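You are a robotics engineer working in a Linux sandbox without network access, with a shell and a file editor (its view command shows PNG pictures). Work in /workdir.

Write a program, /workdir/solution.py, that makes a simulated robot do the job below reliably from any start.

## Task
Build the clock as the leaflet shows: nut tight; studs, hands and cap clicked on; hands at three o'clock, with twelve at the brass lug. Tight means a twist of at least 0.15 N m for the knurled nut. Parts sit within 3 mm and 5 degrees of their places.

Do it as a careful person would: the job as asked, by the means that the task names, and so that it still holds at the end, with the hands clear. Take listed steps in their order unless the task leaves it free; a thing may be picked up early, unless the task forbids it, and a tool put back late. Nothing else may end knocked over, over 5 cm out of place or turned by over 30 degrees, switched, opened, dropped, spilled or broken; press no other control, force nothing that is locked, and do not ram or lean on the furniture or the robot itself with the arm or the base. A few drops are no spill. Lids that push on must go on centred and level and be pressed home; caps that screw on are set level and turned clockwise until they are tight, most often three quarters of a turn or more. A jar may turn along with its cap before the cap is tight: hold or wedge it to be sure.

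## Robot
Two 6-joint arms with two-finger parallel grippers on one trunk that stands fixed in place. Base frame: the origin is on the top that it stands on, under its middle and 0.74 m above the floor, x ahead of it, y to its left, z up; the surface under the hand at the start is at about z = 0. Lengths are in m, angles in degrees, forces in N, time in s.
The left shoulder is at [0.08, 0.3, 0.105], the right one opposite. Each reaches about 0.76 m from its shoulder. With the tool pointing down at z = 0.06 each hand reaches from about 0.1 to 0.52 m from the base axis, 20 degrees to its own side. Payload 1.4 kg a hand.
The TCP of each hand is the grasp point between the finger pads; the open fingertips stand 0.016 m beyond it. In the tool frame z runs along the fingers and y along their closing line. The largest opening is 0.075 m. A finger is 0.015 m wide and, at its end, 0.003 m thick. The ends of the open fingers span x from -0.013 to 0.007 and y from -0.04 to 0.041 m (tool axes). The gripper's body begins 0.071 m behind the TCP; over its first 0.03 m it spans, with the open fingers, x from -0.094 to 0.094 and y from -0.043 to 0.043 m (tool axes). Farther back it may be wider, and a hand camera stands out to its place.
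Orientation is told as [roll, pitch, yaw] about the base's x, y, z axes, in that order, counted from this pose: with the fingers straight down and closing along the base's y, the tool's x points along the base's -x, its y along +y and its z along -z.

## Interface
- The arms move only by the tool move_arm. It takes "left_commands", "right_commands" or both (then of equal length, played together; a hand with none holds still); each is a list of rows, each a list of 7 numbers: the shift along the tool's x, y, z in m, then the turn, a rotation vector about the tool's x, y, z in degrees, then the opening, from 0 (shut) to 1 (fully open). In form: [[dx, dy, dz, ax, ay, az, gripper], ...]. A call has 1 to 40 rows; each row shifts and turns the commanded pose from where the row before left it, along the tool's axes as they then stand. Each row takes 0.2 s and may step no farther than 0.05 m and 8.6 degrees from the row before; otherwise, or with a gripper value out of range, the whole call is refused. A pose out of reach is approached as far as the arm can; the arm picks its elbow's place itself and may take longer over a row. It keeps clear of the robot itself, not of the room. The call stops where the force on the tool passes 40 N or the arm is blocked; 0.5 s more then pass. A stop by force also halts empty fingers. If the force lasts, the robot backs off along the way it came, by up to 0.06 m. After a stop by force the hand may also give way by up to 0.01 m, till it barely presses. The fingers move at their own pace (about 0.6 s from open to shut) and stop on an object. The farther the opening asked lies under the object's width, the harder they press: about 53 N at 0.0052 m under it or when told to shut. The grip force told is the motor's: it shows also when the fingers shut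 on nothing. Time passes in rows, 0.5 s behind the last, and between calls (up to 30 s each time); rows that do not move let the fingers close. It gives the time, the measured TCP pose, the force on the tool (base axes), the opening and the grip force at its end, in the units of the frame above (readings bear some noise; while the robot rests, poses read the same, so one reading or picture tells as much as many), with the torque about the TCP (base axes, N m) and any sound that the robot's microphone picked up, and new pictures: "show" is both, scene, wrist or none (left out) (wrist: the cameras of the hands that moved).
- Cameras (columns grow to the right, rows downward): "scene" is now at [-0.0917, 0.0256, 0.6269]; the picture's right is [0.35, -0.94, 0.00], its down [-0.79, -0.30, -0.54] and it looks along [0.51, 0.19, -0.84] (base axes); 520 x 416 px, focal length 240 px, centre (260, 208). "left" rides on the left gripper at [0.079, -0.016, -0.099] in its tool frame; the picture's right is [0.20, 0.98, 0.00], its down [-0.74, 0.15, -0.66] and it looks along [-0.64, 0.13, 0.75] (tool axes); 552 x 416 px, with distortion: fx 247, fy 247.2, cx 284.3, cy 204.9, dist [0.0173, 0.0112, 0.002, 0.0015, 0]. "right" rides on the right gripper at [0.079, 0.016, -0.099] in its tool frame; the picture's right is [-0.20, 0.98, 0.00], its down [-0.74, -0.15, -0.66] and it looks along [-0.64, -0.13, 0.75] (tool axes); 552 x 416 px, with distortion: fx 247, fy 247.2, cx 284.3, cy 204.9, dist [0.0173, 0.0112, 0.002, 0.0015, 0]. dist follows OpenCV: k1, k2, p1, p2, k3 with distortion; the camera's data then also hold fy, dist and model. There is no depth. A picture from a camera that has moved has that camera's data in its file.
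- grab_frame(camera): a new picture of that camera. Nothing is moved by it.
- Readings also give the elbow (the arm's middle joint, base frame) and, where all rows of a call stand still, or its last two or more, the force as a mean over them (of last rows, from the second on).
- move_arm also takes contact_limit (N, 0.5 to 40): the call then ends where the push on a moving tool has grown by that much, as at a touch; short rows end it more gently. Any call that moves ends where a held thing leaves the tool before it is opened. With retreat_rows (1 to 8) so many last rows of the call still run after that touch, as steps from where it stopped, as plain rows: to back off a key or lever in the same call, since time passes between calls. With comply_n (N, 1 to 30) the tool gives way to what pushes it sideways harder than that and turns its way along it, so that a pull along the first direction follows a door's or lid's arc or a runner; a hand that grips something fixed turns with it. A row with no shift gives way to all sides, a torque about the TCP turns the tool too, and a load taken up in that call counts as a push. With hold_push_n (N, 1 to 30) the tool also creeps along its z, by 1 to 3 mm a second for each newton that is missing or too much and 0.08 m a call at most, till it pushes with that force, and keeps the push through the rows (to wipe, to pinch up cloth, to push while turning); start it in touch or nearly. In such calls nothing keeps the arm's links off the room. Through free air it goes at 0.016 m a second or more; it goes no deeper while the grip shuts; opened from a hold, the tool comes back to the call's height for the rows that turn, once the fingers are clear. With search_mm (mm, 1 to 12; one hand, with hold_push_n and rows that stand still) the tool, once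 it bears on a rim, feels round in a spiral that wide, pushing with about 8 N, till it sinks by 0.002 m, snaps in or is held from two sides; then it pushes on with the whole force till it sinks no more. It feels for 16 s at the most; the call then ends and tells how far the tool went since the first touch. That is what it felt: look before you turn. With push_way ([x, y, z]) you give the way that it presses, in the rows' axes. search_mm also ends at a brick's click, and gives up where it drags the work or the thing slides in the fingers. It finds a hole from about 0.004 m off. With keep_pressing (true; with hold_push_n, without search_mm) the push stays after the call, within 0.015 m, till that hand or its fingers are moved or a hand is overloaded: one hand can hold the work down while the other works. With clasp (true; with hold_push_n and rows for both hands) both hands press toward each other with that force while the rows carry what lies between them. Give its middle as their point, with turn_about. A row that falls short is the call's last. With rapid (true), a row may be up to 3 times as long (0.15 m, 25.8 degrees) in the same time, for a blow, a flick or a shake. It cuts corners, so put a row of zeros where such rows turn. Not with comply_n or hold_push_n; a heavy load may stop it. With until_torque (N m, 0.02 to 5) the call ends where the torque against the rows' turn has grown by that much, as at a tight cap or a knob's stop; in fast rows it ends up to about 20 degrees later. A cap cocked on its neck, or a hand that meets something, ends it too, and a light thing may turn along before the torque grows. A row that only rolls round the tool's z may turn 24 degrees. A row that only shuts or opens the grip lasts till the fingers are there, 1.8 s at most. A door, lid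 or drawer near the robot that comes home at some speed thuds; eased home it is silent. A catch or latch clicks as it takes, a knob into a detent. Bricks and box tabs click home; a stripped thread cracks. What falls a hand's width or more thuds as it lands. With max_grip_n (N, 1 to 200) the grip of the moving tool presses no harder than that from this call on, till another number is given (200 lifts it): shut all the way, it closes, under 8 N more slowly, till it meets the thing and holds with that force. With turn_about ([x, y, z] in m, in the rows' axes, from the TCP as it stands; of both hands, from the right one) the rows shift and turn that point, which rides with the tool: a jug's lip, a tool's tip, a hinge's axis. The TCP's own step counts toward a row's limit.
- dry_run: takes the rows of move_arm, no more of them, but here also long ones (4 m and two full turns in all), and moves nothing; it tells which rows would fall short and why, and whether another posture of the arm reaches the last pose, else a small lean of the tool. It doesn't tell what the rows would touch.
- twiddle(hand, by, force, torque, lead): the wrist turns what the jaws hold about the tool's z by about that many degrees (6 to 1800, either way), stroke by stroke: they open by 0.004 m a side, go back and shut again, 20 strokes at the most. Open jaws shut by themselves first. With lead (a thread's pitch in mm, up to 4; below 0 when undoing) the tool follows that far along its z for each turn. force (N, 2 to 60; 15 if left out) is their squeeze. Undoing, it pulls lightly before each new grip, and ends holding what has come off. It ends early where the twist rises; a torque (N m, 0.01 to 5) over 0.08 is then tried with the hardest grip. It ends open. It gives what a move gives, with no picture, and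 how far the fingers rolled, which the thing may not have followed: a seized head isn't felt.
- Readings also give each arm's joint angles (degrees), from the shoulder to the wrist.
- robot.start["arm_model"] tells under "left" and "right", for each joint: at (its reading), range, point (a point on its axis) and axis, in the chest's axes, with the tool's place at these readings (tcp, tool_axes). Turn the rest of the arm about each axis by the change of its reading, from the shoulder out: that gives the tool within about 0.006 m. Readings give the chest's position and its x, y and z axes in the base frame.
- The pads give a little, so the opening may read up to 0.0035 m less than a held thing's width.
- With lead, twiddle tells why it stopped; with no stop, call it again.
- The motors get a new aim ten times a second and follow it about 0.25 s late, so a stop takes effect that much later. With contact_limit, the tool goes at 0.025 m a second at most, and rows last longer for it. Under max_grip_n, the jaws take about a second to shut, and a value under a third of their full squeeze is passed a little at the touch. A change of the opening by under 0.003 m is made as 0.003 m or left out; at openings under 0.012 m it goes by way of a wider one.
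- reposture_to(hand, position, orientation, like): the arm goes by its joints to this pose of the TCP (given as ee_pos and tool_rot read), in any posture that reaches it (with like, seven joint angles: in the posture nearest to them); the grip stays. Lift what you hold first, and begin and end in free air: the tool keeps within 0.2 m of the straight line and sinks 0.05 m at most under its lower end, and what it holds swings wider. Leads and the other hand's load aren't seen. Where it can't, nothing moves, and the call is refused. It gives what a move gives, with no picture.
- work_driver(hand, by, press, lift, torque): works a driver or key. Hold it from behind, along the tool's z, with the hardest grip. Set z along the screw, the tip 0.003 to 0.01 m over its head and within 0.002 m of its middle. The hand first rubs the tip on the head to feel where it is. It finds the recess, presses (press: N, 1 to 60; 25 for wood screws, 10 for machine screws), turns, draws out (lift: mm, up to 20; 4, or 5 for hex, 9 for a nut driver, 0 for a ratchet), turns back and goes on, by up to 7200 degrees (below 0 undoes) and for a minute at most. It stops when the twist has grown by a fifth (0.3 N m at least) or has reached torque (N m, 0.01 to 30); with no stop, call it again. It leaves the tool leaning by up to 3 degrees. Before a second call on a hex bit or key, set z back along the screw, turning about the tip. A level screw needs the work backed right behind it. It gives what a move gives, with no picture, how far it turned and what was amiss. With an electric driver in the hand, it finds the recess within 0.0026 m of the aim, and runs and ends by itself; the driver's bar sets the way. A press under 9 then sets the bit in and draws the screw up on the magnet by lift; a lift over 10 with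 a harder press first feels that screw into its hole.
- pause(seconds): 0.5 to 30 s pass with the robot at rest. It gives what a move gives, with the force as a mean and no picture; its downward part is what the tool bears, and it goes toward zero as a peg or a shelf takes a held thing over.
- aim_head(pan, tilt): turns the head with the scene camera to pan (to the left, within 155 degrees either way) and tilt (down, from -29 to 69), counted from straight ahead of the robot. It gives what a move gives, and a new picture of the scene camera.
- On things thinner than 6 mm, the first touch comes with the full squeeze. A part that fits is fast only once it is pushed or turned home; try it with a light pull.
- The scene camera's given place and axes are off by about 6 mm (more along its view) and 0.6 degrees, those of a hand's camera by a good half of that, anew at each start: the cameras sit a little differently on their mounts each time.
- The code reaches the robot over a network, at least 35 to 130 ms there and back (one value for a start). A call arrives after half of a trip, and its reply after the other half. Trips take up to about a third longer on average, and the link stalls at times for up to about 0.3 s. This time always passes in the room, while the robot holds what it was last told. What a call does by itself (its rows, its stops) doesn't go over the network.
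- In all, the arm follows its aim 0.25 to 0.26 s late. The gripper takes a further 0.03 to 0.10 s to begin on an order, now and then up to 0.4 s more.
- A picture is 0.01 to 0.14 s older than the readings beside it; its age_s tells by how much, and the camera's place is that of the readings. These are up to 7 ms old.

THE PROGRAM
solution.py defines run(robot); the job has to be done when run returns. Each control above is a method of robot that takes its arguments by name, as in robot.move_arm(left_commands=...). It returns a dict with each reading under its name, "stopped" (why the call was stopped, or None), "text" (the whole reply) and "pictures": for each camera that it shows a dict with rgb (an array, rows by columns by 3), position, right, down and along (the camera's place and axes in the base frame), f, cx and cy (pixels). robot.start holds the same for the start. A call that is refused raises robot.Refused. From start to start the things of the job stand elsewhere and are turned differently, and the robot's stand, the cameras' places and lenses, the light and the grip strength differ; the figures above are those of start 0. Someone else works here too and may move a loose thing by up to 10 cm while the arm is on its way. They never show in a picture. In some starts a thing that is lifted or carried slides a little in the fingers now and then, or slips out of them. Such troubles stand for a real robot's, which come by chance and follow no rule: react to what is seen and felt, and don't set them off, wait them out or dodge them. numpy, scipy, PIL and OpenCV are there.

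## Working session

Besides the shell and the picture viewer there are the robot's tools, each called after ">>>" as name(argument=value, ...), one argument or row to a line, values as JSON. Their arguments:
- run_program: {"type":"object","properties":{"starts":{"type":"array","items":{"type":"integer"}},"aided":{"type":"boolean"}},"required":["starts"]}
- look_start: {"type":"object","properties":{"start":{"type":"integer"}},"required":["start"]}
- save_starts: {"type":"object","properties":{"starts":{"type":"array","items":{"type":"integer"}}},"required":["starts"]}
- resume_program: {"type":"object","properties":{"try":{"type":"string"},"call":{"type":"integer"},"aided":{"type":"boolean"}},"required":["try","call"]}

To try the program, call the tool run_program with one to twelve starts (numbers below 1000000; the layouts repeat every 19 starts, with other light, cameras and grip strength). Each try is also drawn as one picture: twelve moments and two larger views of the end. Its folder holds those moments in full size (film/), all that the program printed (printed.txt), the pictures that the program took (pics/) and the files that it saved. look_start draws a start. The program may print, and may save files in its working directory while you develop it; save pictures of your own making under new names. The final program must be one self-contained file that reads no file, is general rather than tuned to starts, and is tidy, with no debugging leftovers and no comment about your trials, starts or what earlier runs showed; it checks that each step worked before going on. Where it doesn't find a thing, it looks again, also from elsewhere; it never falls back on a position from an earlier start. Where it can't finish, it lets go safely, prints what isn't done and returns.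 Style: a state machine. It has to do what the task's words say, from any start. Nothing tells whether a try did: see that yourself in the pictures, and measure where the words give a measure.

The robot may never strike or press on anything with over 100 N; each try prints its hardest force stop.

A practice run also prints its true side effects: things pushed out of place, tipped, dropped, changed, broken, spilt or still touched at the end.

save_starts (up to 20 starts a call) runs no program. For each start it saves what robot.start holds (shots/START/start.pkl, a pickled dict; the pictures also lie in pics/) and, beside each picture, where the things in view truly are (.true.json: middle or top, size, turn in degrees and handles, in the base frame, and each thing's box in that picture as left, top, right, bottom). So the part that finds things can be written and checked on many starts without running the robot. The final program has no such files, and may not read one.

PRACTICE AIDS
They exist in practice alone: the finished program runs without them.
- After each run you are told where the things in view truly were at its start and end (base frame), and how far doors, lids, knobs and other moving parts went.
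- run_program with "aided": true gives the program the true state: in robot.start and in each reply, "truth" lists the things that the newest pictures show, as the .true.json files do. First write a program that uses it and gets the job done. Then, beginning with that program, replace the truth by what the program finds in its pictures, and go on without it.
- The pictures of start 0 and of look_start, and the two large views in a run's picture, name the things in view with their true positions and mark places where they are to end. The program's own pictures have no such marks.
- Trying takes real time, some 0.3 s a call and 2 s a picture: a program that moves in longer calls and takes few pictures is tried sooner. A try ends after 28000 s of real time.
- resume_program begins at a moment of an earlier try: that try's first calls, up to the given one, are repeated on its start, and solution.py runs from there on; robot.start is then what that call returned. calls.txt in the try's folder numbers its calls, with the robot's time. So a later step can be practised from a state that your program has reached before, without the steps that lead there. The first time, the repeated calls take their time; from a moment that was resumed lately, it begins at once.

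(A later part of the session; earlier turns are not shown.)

```bash
cd /workdir; sed -n 1,330p src/g_job.py
```

```text
# ---------------------------------------------------------------- the job

PANS = (10, -15, 35)


class State(Enum):
    SURVEY = auto()
    CALIBRATE = auto()
    CHOOSE = auto()
    FIND = auto()
    SEARCH = auto()
    PICK = auto()
    HAND_OVER = auto()
    SET_ON = auto()
    LET_GO = auto()
    TIGHTEN = auto()
    POINT_HAND = auto()
    SNAP = auto()
    PRESS = auto()
    LIFT_FACE = auto()
    LAY_FACE = auto()
    CHECK_FACE = auto()
    NUDGE_FACE = auto()
    INSPECT = auto()
    RECOVER = auto()
    GIVE_UP = auto()
    FINISH = auto()
    END = auto()


def spiral(pitch, count):
    """Evenly spread places round a middle, the nearest first."""
    index = np.arange(count)
    return pitch * 0.55 * np.sqrt(index)[:, None] * np.c_[np.cos(2.4 * index), np.sin(2.4 * index)]


class Job:
    """The state machine. Each state is a method that returns the next state, or raises a Setback."""

    def __init__(self, robot):
        self.robot, self.rig = robot, Rig(robot)
        self.likely = {}
        self.name = None
        self.arm = self.rig.left
        self.held = None
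        self.width = 0.0
        self.whereabouts = None
        self.target = None
        self.setbacks = []

    @property
    def part(self):
        return PARTS[self.name]

    def run(self, state=State.SURVEY):
        while state is not State.END:
            log_state(self, state)
            try:
                state = getattr(self, state.name.lower())()
            except (Setback, self.robot.Refused) as setback:
                log('SETBACK', self.name, setback)
                self.setbacks.append(str(setback))
                state = {State.GIVE_UP: State.FINISH, State.FINISH: State.END}.get(state, State.RECOVER)
        missing = [name for name in PARTS if name not in self.rig.fitted]
        if missing:
            print('Not fitted: %s.' % ', '.join(missing))
            print('What went wrong: %s.' % '; '.join(dict.fromkeys(self.setbacks)))
        else:
            print('The clock is built.')

    # -- getting to know the bench

    def survey(self):
        for pan in PANS:
            self.likely = self.rig.scan(pan)
            if all(self.likely[name] for name in ('case', 'board', 'face', 'movement')):
                self.rig.places.update({name: poses[0] for name, poses in self.likely.items() if poses})
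                self.rig.places['stand'] = self.rig.places['face'] @ at(0, 0, -STAND_TOP)
                return State.CALIBRATE
        raise Setback('the case, the board, the face and the movement are not all in sight')

    def calibrate(self):
        rig = self.rig
        views = [(0, 0.1, 0), (70, 0.08, 0.02), (-70, 0.08, 0.02), (0, 0.065, 0.02)]
        for arm, name in ((rig.left, 'case'), (rig.right, 'board')):
            pictures = rig.walk_round(arm, name, views)
            rig.identify(arm, name, pictures)
            if rig.study(arm, name, pictures) < 2:
                raise Setback('the views of the %s do not agree' % name)
        for arm, name in ((rig.right, 'case'), (rig.left, 'board')):
            rig.study(arm, name, rig.walk_round(arm, name, [(0, 0.1, 0.02)]))
            if arm.side not in rig.fingers_seen:
                raise Setback('the %s camera does not show the fingers' % arm.side)
        rig.places.update({name: rig.places['board'] @ part.stock for name, part in PARTS.items()
                           if part.stock is not None})
        return State.CHOOSE

    def choose(self):
        self.name = next((name for name in PARTS if name not in self.rig.fitted), None)
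        self.setbacks, self.rig.left.clicked = [], False
        if self.name is None:
            return State.FINISH
        return State.FIND if self.part.stock is None else State.PICK

    def find(self):
        rig = self.rig
        for guess in self.likely[self.name][:3]:
            for picture in rig.views(guess[:3, 3], 0.09):
                if self.name == 'face':
                    fit = fit_face(picture, frame(guess[:3, 3]), LYING * 2, 45, 45)
                else:
                    fit = recognise(picture, MOVEMENT, turnings(guess, 10), LYING * 2, 40)
                log('find', self.name, fit.quality, pp(fit.pose), near(self.name, fit.pose))
                if fit.quality > 0.6:
                    rig.places[self.name] = levelled(fit.pose)
                    return State.LIFT_FACE if self.name == 'face' else State.PICK
        raise Setback('the %s is not to be found' % self.name)

    def search(self):
        """Look for a small part that has gone astray: on its seat, on its peg, then all round."""
        rig, name = self.rig, self.name
        seat, stock = rig.case @ self.part.seat, rig.places['board'] @ self.part.stock
        rig.places.pop(name, None)
        if norm((self.whereabouts - seat[:3, 3])[:2]) < 0.05:
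            if any(rig.see_seated(picture, name) is not None for picture in rig.views(seat[:3, 3], 0.1)):
                self.arm, self.target, self.width = rig.left, seat, self.part.width * MM
                return {'washer': State.INSPECT, 'nut': State.TIGHTEN}.get(name, State.PRESS)
        place = None
        if norm((self.whereabouts - stock[:3, 3])[:2]) < 0.03:
            for picture in rig.views(stock[:3, 3], 0.075):
                place = rig.see_part(picture, name, stock, 14, 0.55)
        place = rig.search(name, self.whereabouts) if place is None else frame(stock[:3, 3], place[:3, :3])
        if place is None:
            raise Setback('the %s is not to be found' % name)
        rig.places[name] = place
        return State.PICK

    # -- taking parts to the case

    def pick(self):
        rig, name, place = self.rig, self.name, self.rig.places[self.name]
        self.whereabouts, ground = place[:3, 3], rig.ground(place[:3, 3])
        arm, grasp, self.target = rig.plan_pick(name)
        by_spindle = name == 'movement' and self.target is not None
        self.arm, self.width = arm, (9.5 if by_spindle else self.part.width) * MM

        def see(picture, guess, reach):
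            found = rig.see_part(picture, name, guess, reach)
            if found is None:
                raise Setback('the %s is not where it lay' % name)
            return found

        rig.park(rig.other(arm))
        arm.set_grip(self.width + GRIP_ROOM + 0.003 * (name == 'movement'), wait=False)
        rig.travel(arm, shift(z=0.05 if name == 'movement' else 0.035) @ place @ grasp)
        picture = arm.look()
        board = rig.see_board(picture) if ground == BOARD_TOP * MM else None
        expected = place if board is None else levelled(board @ inverse(rig.places['board']) @ place)
        place = see(picture, expected, 35 if board is None else 14)
        if norm((place - expected)[:2, 3]) > 0.02 or abs(difference(expected, place)[5]) > 10 * DEG:
            raise Setback('the %s has been moved' % name)
        if not arm.settle(shift(z=0.014) @ place @ grasp, 3 * MM):
            raise Setback('the fingers do not get over the %s' % name)
        ground += (place - rig.places[name])[2, 3]
        if not by_spindle and arm.touch(shift(z=ground + 0.004 - arm.lowest(place @ grasp)) @ place @ grasp, 0.024):
            log('  ground off', (arm.lowest(arm.tool) - ground) / MM)
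            place = see(arm.look(), shift(z=arm.lowest(arm.tool) - ground + 0.5 * MM) @ place, 16)
            ground = arm.lowest(arm.tool)
        arm.lower(shift(z=max(0, ground - arm.lowest(place @ grasp))) @ place @ grasp, (4,))
        self.held = inverse(arm.tool) @ see(arm.look(), place, 6)
        self.held[1, 3] = 0
        for squeeze in (GENTLE_SQUEEZE, FULL_SQUEEZE):
            arm.set_grip(0, squeeze=squeeze)
            log_arm(arm, 'grip')
            if not arm.holds(self.width):
                raise Setback('the fingers did not close on the %s' % name)
        gripped = rig.see_part(arm.look(), name, arm.tool @ self.held, 6, 0.8 if name == 'cap' else 0.6)
        if gripped is not None:
            self.held = inverse(arm.tool) @ gripped
        log('held', pp(self.held))
        del rig.places[name]
        arm.glide(shift(z=0.02) @ arm.tool, pace=0.008, rest=0)
        return State.SET_ON if self.target is None else State.HAND_OVER

    def check_grip(self):
        if not self.arm.holds(self.width):
            raise Setback('the %s has slipped out of the fingers' % self.name)

    def hang(self):
        """How far the held part reaches below the fingertips."""
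        return max(0.0, tip_of(self.arm.tool)[2] - (self.arm.tool @ self.held)[2, 3])

    def release(self, width, rise=0.035):
        self.arm.glide(self.arm.tool, rest=0)
        self.arm.set_grip(width)
        self.held = None
        self.arm.rise(rise)

    def put_down(self, place):
        arm, tool = self.arm, place @ inverse(self.held)
        tool = shift(z=max(0, -arm.lowest(tool))) @ tool
        self.rig.travel(arm, shift(z=0.014) @ tool, self.hang())
        arm.correct(shift(z=0.014) @ tool)
        self.check_grip()
        arm.touch(shift(z=0.002) @ tool, 0.022)
        log_arm(arm, 'put')
        self.release(arm.opening + 0.018, 0.045)

    def hand_over(self):
        self.put_down(self.target)
        self.rig.places[self.name] = resting(self.name, self.target)
        return State.PICK

    def sight(self):
        """Look at the held part and the clock together: the picture, the clock's fit, and whether the part slid."""
        self.check_grip()
        picture = self.arm.look()
        case = self.rig.see_clock(picture, placed(self.part.model, self.arm.tool @ self.held))
        return picture, case, self.check_hold(picture, placed(clock(self.rig.fitted), case.pose))

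    def check_hold(self, picture, scenery):
        """See whether the part has slid in the fingers, and if so, where to."""
        tool, model = self.arm.tool, placed(self.part.model, self.held)
        steady = fit_before(picture, model, tool, STEADY, 0, scenery)
        spread, turns = SLID, [(0, 0)]
        if self.name in POINTED:
            spread, turns = SLID_AND_TURNED, [(0, 0), (-7, 0), (7, 0)]
            if steady.quality < 0.7:
                turns += [(0, side * yaw) for yaw in (5, 10, 15, 20, 25) for side in (-1, 1)]
        fits = [fit_before(picture, model, tool @ turn(0, *np.radians(each)), spread, 12, scenery) for each in turns]
        fit = max(fits, key=lambda each: each.quality + 0.05 * (each is fits[0]))
        log('in hand', steady.quality, fit.quality, fit.count, difference(tool, fit.pose) / POSE_UNITS, near(self.name, fit.pose @ self.held))
        slid = fit.quality - steady.quality > np.clip(0.65 - steady.quality, 0.15, 0.4)
        if slid:
            log('  SLID')
            self.held = inverse(tool) @ fit.pose @ self.held
        return slid

    def pin_down(self, picture, ledge):
        """The part rests on a ledge: so it is where its line of sight meets that height."""
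        pose = self.arm.tool @ self.held
        ray = pose[:3, 3] - picture.pose[:3, 3]
        self.held = inverse(self.arm.tool) @ frame(ray * (ledge - self.height()) * MM / ray[2]) @ pose
        log('  held', pp(self.held))

    def above_seat(self, height, offset=(0, 0)):
        """The tool pose that holds the part this many mm above its seat."""
        return shift(*offset, height * MM) @ self.target @ inverse(self.held)

    def height(self):
        return ((self.arm.tool @ self.held)[2, 3] - self.target[2, 3]) / MM

    def aim_at(self, seat, share=1.0):
        """Move the target toward a seat as a picture has shown it."""
        turned = wrap(heading(seat) - heading(self.target)) if self.name in POINTED else 0.0
        self.target = frame(share * (seat - self.target)[:3, 3]) @ self.target @ turn(z=share * turned)

    def set_on(self):
        rig, arm, part = self.rig, self.arm, self.part
        self.target = rig.case @ part.seat
        if self.name not in POINTED:
            facing = heading(inverse(self.held) @ frame(axes=TOOL_DOWN))
            self.target = frame(self.target[:3, 3]) @ turn(z=arm.bearing(self.target[:3, 3]) - facing)
        rig.travel(arm, self.above_seat(part.ledges[0] + 17), self.hang())
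        self.whereabouts = self.target[:3, 3]
        picture, case, _ = self.sight()
        seat = rig.seat_by_picture(picture, self.name, case.pose, placed(part.model, arm.tool @ self.held))
        rig.follow_case(picture, case)
        self.aim_at(arm.camera_at(picture.joints, arm.errors) @ inverse(picture.pose) @ case.pose @ seat)
        if part.probe:
            self.probe(seat)
        self.thread_on(seat)
        return {'movement': State.LET_GO, 'washer': State.LET_GO, 'nut': State.TIGHTEN,
                'hour hand': State.POINT_HAND, 'minute hand': State.POINT_HAND}.get(self.name, State.SNAP)

    def probe(self, seat):
        """Rest the part beside its way in. Its height is then known, so that a picture tells just where it is."""
        arm, ledge = self.arm, self.part.ledges[0]
        for side in (1, -1):
            aside = side * self.part.probe * MM * arm.tool[:2, 1]
            arm.lower(self.above_seat(ledge + 6, aside), (3,), 1.2 * MM)
            if arm.touch(self.above_seat(ledge, aside), 0.014) and -1.5 < self.height() - ledge < 5.5:
                log('  probed', self.height() - ledge)
                picture, case, _ = self.sight()
                self.aim_at(case.pose @ seat)
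                return self.pin_down(picture, ledge)
            log('  PROBE MISSED', self.height() - ledge)
            arm.glide(self.above_seat(ledge + 9, aside), pace=0.005)
        raise Setback('the %s does not come to rest where it should' % self.name)

    def thread_on(self, seat):
        """Lower the part past its ledges. Where it catches, aim better, and at where the way in is likeliest now."""
        ledges, aim, gain = list(self.part.ledges), np.zeros(2), 0.7
        spots = spiral(0.3 * MM, 400)
        odds = (1 + (np.linalg.norm(spots, axis=1) / (0.9 * MM)) ** 2) ** -2
        for _ in range(14 if self.part.probe else 30):
            spot = spots[odds.argmax()]
            while self.passes(ledges[0], aim + spot):
                del ledges[0]
                if not ledges:
                    return
            miss = (self.arm.tool @ self.held - self.target)[:2, 3] - spot
            picture, case, slid = self.sight()
            if slid and self.part.probe:
                self.pin_down(picture, ledges[0])
            seen = case.pose @ seat
            caught = (self.arm.tool @ self.held - seen)[:2, 3]
            log('  caught', caught / MM, 'spot', spot / MM, 'miss', miss / MM, 'aim', aim / MM)
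            for place, share in ((caught, 0.75), (spot, 0.2)):
                odds *= 1 - share * np.exp(-0.5 * (np.linalg.norm(spots - place, axis=1) / (0.45 * MM)) ** 2)
            seen[2, 3] = self.target[2, 3]
            self.aim_at(seen, 0.5)
            aim, gain = np.clip(aim - gain * miss, -9 * MM, 9 * MM), 0.45
        raise Setback('the %s does not go on' % self.name)

    def passes(self, ledge, offset):
        """Come down gently on a ledge from above; tells whether the part has gone past it."""
        self.arm.glide(self.above_seat(ledge + 7, offset), pace=0.01, rest=0)
        for depth in (5, 8, 11):
            self.arm.glide(self.above_seat(ledge - depth, offset), pace=0.003, rest=0)
            log('  peck', ledge, 'h', self.height() - ledge, 'at', (self.arm.tool @ self.held - self.target)[:2, 3] / MM, self.arm.reply['left_force'])
            if self.height() < ledge - min(3.0, 0.4 * ledge):
                return True
            if self.height() > ledge - 0.8 and self.arm.borne > 2:
                break
        return False

    # -- making parts fast
```

```bash
cd /workdir; sed -n 331,620p src/g_job.py; cat dev/build.sh
```

```text
    def let_go(self):
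        self.arm.glide(self.above_seat(-3 - min(0, self.part.hold)), pace=0.003)
        log('  seated', self.height())
        self.release((self.part.width + 12) * MM)
        return State.INSPECT

    def tighten(self):
        """Run the nut down stroke by stroke, with the fingertips just clear of the washer, and twist it tight."""
        arm, axis = self.arm, self.target[:3, 3] + 3 * MM * UP

        def tool(angle):
            return upright(axis, arm.bearing(axis) + angle * DEG)

        def roll():
            return wrap(heading(arm.tool @ frame(axes=TOOL_DOWN)) - arm.bearing(axis)) / DEG

        def wind_back():
            arm.glide(arm.tool, rest=0)
            arm.set_grip(0.036)
            arm.glide(*map(tool, np.linspace(roll(), 100, 14)[1:]), rest=0)
            arm.settle(tool(100), MM)

        if self.held is None:
            arm.set_grip(0.036)
            self.rig.travel(arm, shift(z=0.035) @ tool(0))
            arm.lower(tool(0), within=MM)
        else:
            arm.glide(self.above_seat(3), pace=0.003)
            log('  nut at', self.height())
        self.held = None
        wind_back()
        if not arm.touch(shift(z=-0.002) @ tool(100), 0.016):
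            raise Setback('the fingers do not feel the face beside the nut')
        axis[2] = tip_of(arm.tool)[2] + 5 * MM
        log('  axis', axis / MM)
        arm.glide(shift(z=0.002) @ tool(100), pace=0.005, rest=0)
        arm.settle(tool(100), MM)
        friction = [0.0]
        for _ in range(20):
            arm.set_grip(0, squeeze=GENTLE_SQUEEZE)
            log_arm(arm, 'nut grip')
            if not arm.holds(self.width):
                axis[2] += MM * np.sign(arm.opening - self.width)
            elif arm.glide(*map(tool, np.linspace(100, -95, 26)[1:]), push=2.5, until_torque=0.2,
                           max_grip_n=FULL_SQUEEZE):
                friction.append(arm.twist)
                log_arm(arm, 'stroke')
            else:
                for angle in np.arange(roll() - 2, max(roll() - 45, -112), -3):
                    arm.glide(tool(angle))
                    log_arm(arm, 'twist')
                    if arm.twist - np.median(friction) > 0.27:
                        self.release(0.04)
                        return State.INSPECT
            wind_back()
        raise Setback('the nut does not get tight')

    def push_home(self, tool, forces):
        """Press harder and harder until a click is heard."""
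        for force in forces:
            self.arm.glide(tool, push=force, pace=0.005)
            log('  push', force, (tip_of(self.arm.tool) - tip_of(tool)) / MM, self.arm.reply['left_force'], self.arm.clicked)
            if self.arm.clicked:
                return True
        return False

    def point_hand(self):
        """Turn a hand that sits loose on its spindle until it points right: once it has clicked on, it is fast."""
        arm = self.arm
        for _ in range(6):
            self.aim_at(self.sight()[1].pose @ self.part.seat)
            off = difference(self.target, arm.tool @ self.held)
            log('  pointing', off / POSE_UNITS)
            if abs(off[5]) < 1.2 * DEG:
                return State.SNAP
            tool = self.above_seat(self.height(), (arm.tool @ self.held - self.target)[:2, 3])
            arm.correct(tool)
            arm.glide(tool, pace=0.003)
        raise Setback('the %s does not point where it should' % self.name)

    def snap(self):
        offset = (self.arm.tool @ self.held - self.target)[:2, 3]
        tool, self.held = self.above_seat(0, offset), None
        clicked = self.push_home(tool, (8, 13, 18, 22))
        self.release((self.part.width + 14) * MM, 0.02)
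        return State.INSPECT if clicked else State.PRESS

    def press(self):
        arm = self.arm
        top = max(solid.corners[:, 2].max() for solid in self.part.model)
        tool = upright(self.target[:3, 3] + (top + MM) * UP, heading(arm.tool @ frame(axes=TOOL_DOWN)))
        arm.set_grip(0.0095 if self.name in HANDS else 0)
        arm.lower(shift(z=0.005) @ tool, (6,))
        clicked = self.push_home(tool, (10, 20, 26, 31, 35))
        arm.glide(shift(z=0.015) @ tool)
        if not clicked:
            raise Setback('the %s does not click on' % self.name)
        return State.INSPECT

    # -- the face

    def lift_face(self):
        rig = self.rig
        arm, side, yaw, dip, laid = rig.plan_face(len(self.setbacks))
        self.arm, self.width, face = arm, 8 * MM, rig.places['face']
        rig.park(rig.other(arm))
        arm.set_grip(0.032, wait=False)
        rig.travel(arm, shift(z=0.07) @ rim_pinch(face, yaw, dip, side) @ shift(z=-0.035), 0.03)
        offsets = np.array(list(product(range(-16, 17, 8), range(-16, 17, 8), (-6, 0, 6)))) * MM
        fit = recognise(arm.look(), FACE, [frame(offset) @ face for offset in offsets], UNSURE, 6)
        log('face by holder', fit.quality, fit.count, difference(face, fit.pose) / POSE_UNITS)
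        if fit.quality < 0.42:
            raise Setback('the face is not where it lay')
        pinch = rim_pinch(fit.pose, yaw, dip, side)
        arm.glide(pinch @ shift(z=-0.035), rest=0)
        arm.correct(pinch @ shift(z=-0.035))
        arm.glide(pinch, pace=0.008)
        log('at rim', difference(pinch, arm.tool) / POSE_UNITS)
        if norm(difference(pinch, arm.tool)[:3]) > 0.008:
            arm.glide(pinch @ shift(z=-0.035), pace=0.008)
            raise Setback('the fingers do not get to the rim of the face')
        raised = rim_raised(fit.pose, yaw, dip, side)
        arm.glide(shift(z=0.008) @ pinch, rest=0)
        arm.set_grip(0.018, wait=False)
        arm.glide(raised, pace=0.004)
        arm.set_grip(0)
        arm.glide(shift(z=0.06) @ raised, pace=0.008)
        log_arm(arm, 'lifted')
        if not arm.holds(self.width):
            raise Setback('the fingers did not close on the face')
        self.held = inverse(sideways((0, 0, 0), yaw, 0, side)) @ frame(0.069 * level(yaw) - 0.004 * UP, face[:3, :3])
        self.target = laid
        arm.load = (1.4, self.held[:3, 3])
        del rig.places['face']
        return State.LAY_FACE

    def lay_face(self):
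        rig, arm, laid = self.rig, self.arm, self.target
        watcher, middle = rig.other(arm), rig.case[:3, 3]
        side = np.sign(arm.tool[2, 1])
        square = heading(sideways((0, 0, 0), laid, 0, side) @ self.held)

        def tool(height):
            return (frame(middle + height * UP) @ turn(*(LAYING_DIP * level(laid + np.pi / 2))) @ turn(z=square)
                    @ inverse(self.held))

        rig.travel(arm, tool(0.09), 0.04)
        watcher.set_grip(FULL_OPENING, wait=False)
        rig.travel(watcher, rig.watching(watcher, middle), 0.075)
        spread, reach = UNSURE, 30
        for height in (0.072, 0.066, 0.06, 0.056, LAYING_HEIGHT):
            fit = fit_face(watcher.look(), arm.tool @ self.held, spread, reach)
            log('face held', difference(arm.tool @ self.held, fit.pose) / POSE_UNITS, pp(inverse(rig.case) @ fit.pose))
            if fit.quality < 0.5:
                raise Setback('the face is not to be seen in the fingers')
            self.held, spread, reach = inverse(arm.tool) @ fit.pose, [2, 2, 1, 1, 1, 2] * POSE_UNITS, 6
            twist = wrap(heading(rig.case) - heading(fit.pose), np.pi / 2)
            square = heading(fit.pose) + twist * (abs(twist) < 7 * DEG)
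            if height > LAYING_HEIGHT:
                arm.lower(tool(height), (10, 4) if height > 0.07 else (0,))
        arm.glide(tool(LAYING_HEIGHT), pace=0.003)
        log('laid', pp(inverse(rig.case) @ arm.tool @ self.held))
        self.release_face()
        rig.park(arm)
        return State.CHECK_FACE

    def release_face(self):
        arm = self.arm
        arm.load, self.held = (0.0, np.zeros(3)), None
        arm.set_grip(0.03)
        arm.glide(arm.tool @ shift(z=-0.035), pace=0.005)
        arm.rise(0.06)

    def check_face(self):
        rig = self.rig
        rig.places.pop('face', None)
        for picture in rig.views(rig.case[:3, 3], 0.1, (0, 60)):
            fit = max((fit_face(picture, rig.case @ at(0, 0, height), UNSURE, 20, 45) for height in (RIM, PIN_TOP)),
                      key=lambda each: each.quality)
            log('face lies', pp(inverse(rig.case) @ fit.pose))
            if fit.quality > 0.5:
                rig.places['face'] = fit.pose
                if fit.pose[2, 3] < (RIM + 4) * MM:
                    del rig.places['face']
                    rig.fitted.append('face')
                    return State.CHOOSE
        raise Setback('the face has not gone down over the pins')

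    def nudge_face(self):
        """Push a face that hangs on the spindle or the pins by its rim, to the middle and round, so that it drops."""
        rig, face = self.rig, self.rig.places['face']
        yaw = np.arctan2(*(face - rig.case)[1::-1, 3])
        turned = wrap(heading(rig.case) - heading(face), np.pi / 2)
        middle = np.r_[rig.case[:2, 3], carry(face, 0.085 * level(yaw - heading(face)))[2] + 2 * MM]
        outside = middle + 0.1 * level(yaw)
        way = [outside + 0.03 * UP, outside, middle + 0.088 * level(yaw), middle + 0.085 * level(yaw + 1.5 * turned)]
        self.arm, (above, beside, *pushes) = rig.plan_push(way, yaw)
        log('nudge', self.arm.side, yaw / DEG, turned / DEG, (face - rig.case)[:2, 3] / MM)
        rig.park(rig.other(self.arm))
        self.arm.set_grip(0, wait=False)
        rig.travel(self.arm, above)
        self.arm.lower(beside, within=MM)
        self.arm.glide(*pushes, pace=0.002)
        log_arm(self.arm, 'pushed')
        self.arm.glide(beside, above, pace=0.008)
        return State.CHECK_FACE

    # -- checking

    def inspect(self):
        rig, arm = self.rig, self.arm
        arm.set_grip(0.05, wait=False)
        arm.rise(0.09 - tip_of(arm.tool)[2])
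        for picture in chain([arm.look()], rig.views(self.target[:3, 3], 0.1, (60, -60))):
            off = rig.see_seated(picture, self.name)
            if off is not None and norm(off[:2]) < 2.5 * MM and abs(off[5]) * (self.name in POINTED) < 4 * DEG:
                rig.fitted.append(self.name)
                return State.CHOOSE
        raise Setback('the %s does not sit at its place' % self.name)

    # -- when things go wrong

    def back_off(self):
        """Open the fingers and take them out of the way."""
        if tilt(self.arm.tool) < 130 * DEG:
            self.release_face()
        else:
            self.release(max(self.arm.opening, self.width) + 0.012, 0.045)

    def recover(self):
        rig, arm, name = self.rig, self.arm, self.name
        log_arm(arm, 'recover')
        if len(self.setbacks) > 6:
            return State.GIVE_UP
        if name is None:
            return State.SURVEY
        if self.held is not None and arm.holds(self.width):
            rig.places.pop(name, None)
            arm.rise(0.045)
            if name == 'face':
                return State.LAY_FACE
            self.target = rig.handover_place(arm, name, inverse(self.held))
            return State.SET_ON if self.target is None else State.HAND_OVER
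        if self.held is not None:
            self.whereabouts = tip_of(arm.tool)
        log_loss(self)
        self.back_off()
        if self.part.stock is not None:
            return State.SEARCH
        if name == 'face' and name in rig.places and norm((rig.places[name] - rig.case)[:2, 3]) < 0.01:
            return State.NUDGE_FACE
        self.likely = rig.scan(PANS[(len(self.setbacks) - 1) % len(PANS)])
        return State.FIND

    def give_up(self):
        """Put down what is held, and leave the clock as it is."""
        rig, arm = self.rig, self.arm
        if self.held is None or not arm.holds(self.width):
            self.back_off()
        elif self.name == 'face':
            tool = frame(rig.places['stand'][:3, 3] + STAND_TOP * MM * UP - (arm.tool @ self.held)[:3, 3]) @ arm.tool
            rig.travel(arm, shift(z=0.03) @ tool, 0.04)
            arm.touch(shift(z=0.02) @ tool, 0.03)
            self.release_face()
        else:
            arm.rise(0.045)
            self.put_down(frame(next(rig.free_spots(self.name)), (arm.tool @ self.held)[:3, :3]))
        return State.FINISH

    def finish(self):
        for arm in (self.rig.left, self.rig.right):
            self.rig.park(arm)
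        return State.END


def run(robot):
    Job(robot).run()
#!/bin/bash
# usage: [RESUME=path] [STOP=expr] build.sh [extra.py...]
cd /workdir; (cat src/*.py; echo; echo "RESUME = '$RESUME'"; echo "STOP = lambda job, st: ${STOP:-False}"; cat "$@" /dev/null; cat dev/rec.py) > solution.py; python -c "import ast;ast.parse(open('/workdir/solution.py').read())"
```

```bash
cd /workdir; dev/build.sh; python dev/final.py /tmp/final_check.py; wc -l solution.py /tmp/final_check.py; cat dev/ov.sh; cat dev/final.py
```

```text
once: []
1920 lines
  2061 solution.py
  1920 /tmp/final_check.py
  3981 total
#!/bin/bash
for d in /workdir/runs/$1*; do echo "== $(basename $d) $(grep -c ' caught ' $d/log.txt) pecks"; grep -e SETBACK -e Traceback -e "= PRESS" -e leant -e TRUTH -e MISSED $d/log.txt | cut -c1-150; done
import re,glob,ast,sys
text=''.join(open(f).read() for f in sorted(glob.glob('/workdir/src/*.py')))
tree=ast.parse(text); drop=set()
for n in ast.walk(tree):
    if isinstance(n,ast.Expr) and isinstance(n.value,ast.Call) and getattr(n.value.func,'id','') in ('log','log_arm','log_state','log_loss'):
        drop|=set(range(n.lineno,n.end_lineno+1))
text=''.join(l for i,l in enumerate(text.splitlines(True),1) if i not in drop)
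text=re.sub(r'\n{4,}','\n\n\n',text); text=re.sub(r'\n+(# -{20})',r'\n\n\n\1',text)
tree=ast.parse(text)
open(sys.argv[1] if len(sys.argv)>1 else '/workdir/solution.py','w').write(text)
for i,l in enumerate(text.splitlines(),1):
    if len(l)>120: print('long',i,len(l),l.strip()[:70])
words=re.findall(r'[A-Za-z_][A-Za-z_0-9]*',text)
names={n.name for n in ast.walk(tree) if isinstance(n,(ast.FunctionDef,ast.ClassDef))}|{n.id for n in ast.walk(tree) if isinstance(n,ast.Name)}|{a.arg for n in ast.walk(tree) if isinstance(n,ast.arguments) for a in n.args}|{n.attr for n in ast.walk(tree) if isinstance(n,ast.Attribute) and isinstance(n.ctx,ast.Store)}
import builtins
print('once:',[n for n in sorted(names) if words.count(n)==1 and not hasattr(builtins,n) and n.upper() not in words])
for f in ast.walk(tree):
    if isinstance(f,ast.FunctionDef):
        st={n.id for n in ast.walk(f) if isinstance(n,ast.Name) and isinstance(n.ctx,ast.Store)}|{a.arg for a in f.args.args}
        ld={n.id for n in ast.walk(f) if isinstance(n,ast.Name) and isinstance(n.ctx,ast.Load)}
        if st-ld-{'_','self'}: print('unused in',f.name,st-ld-{'_','self'})
print(len(text.splitlines()),'lines')
```

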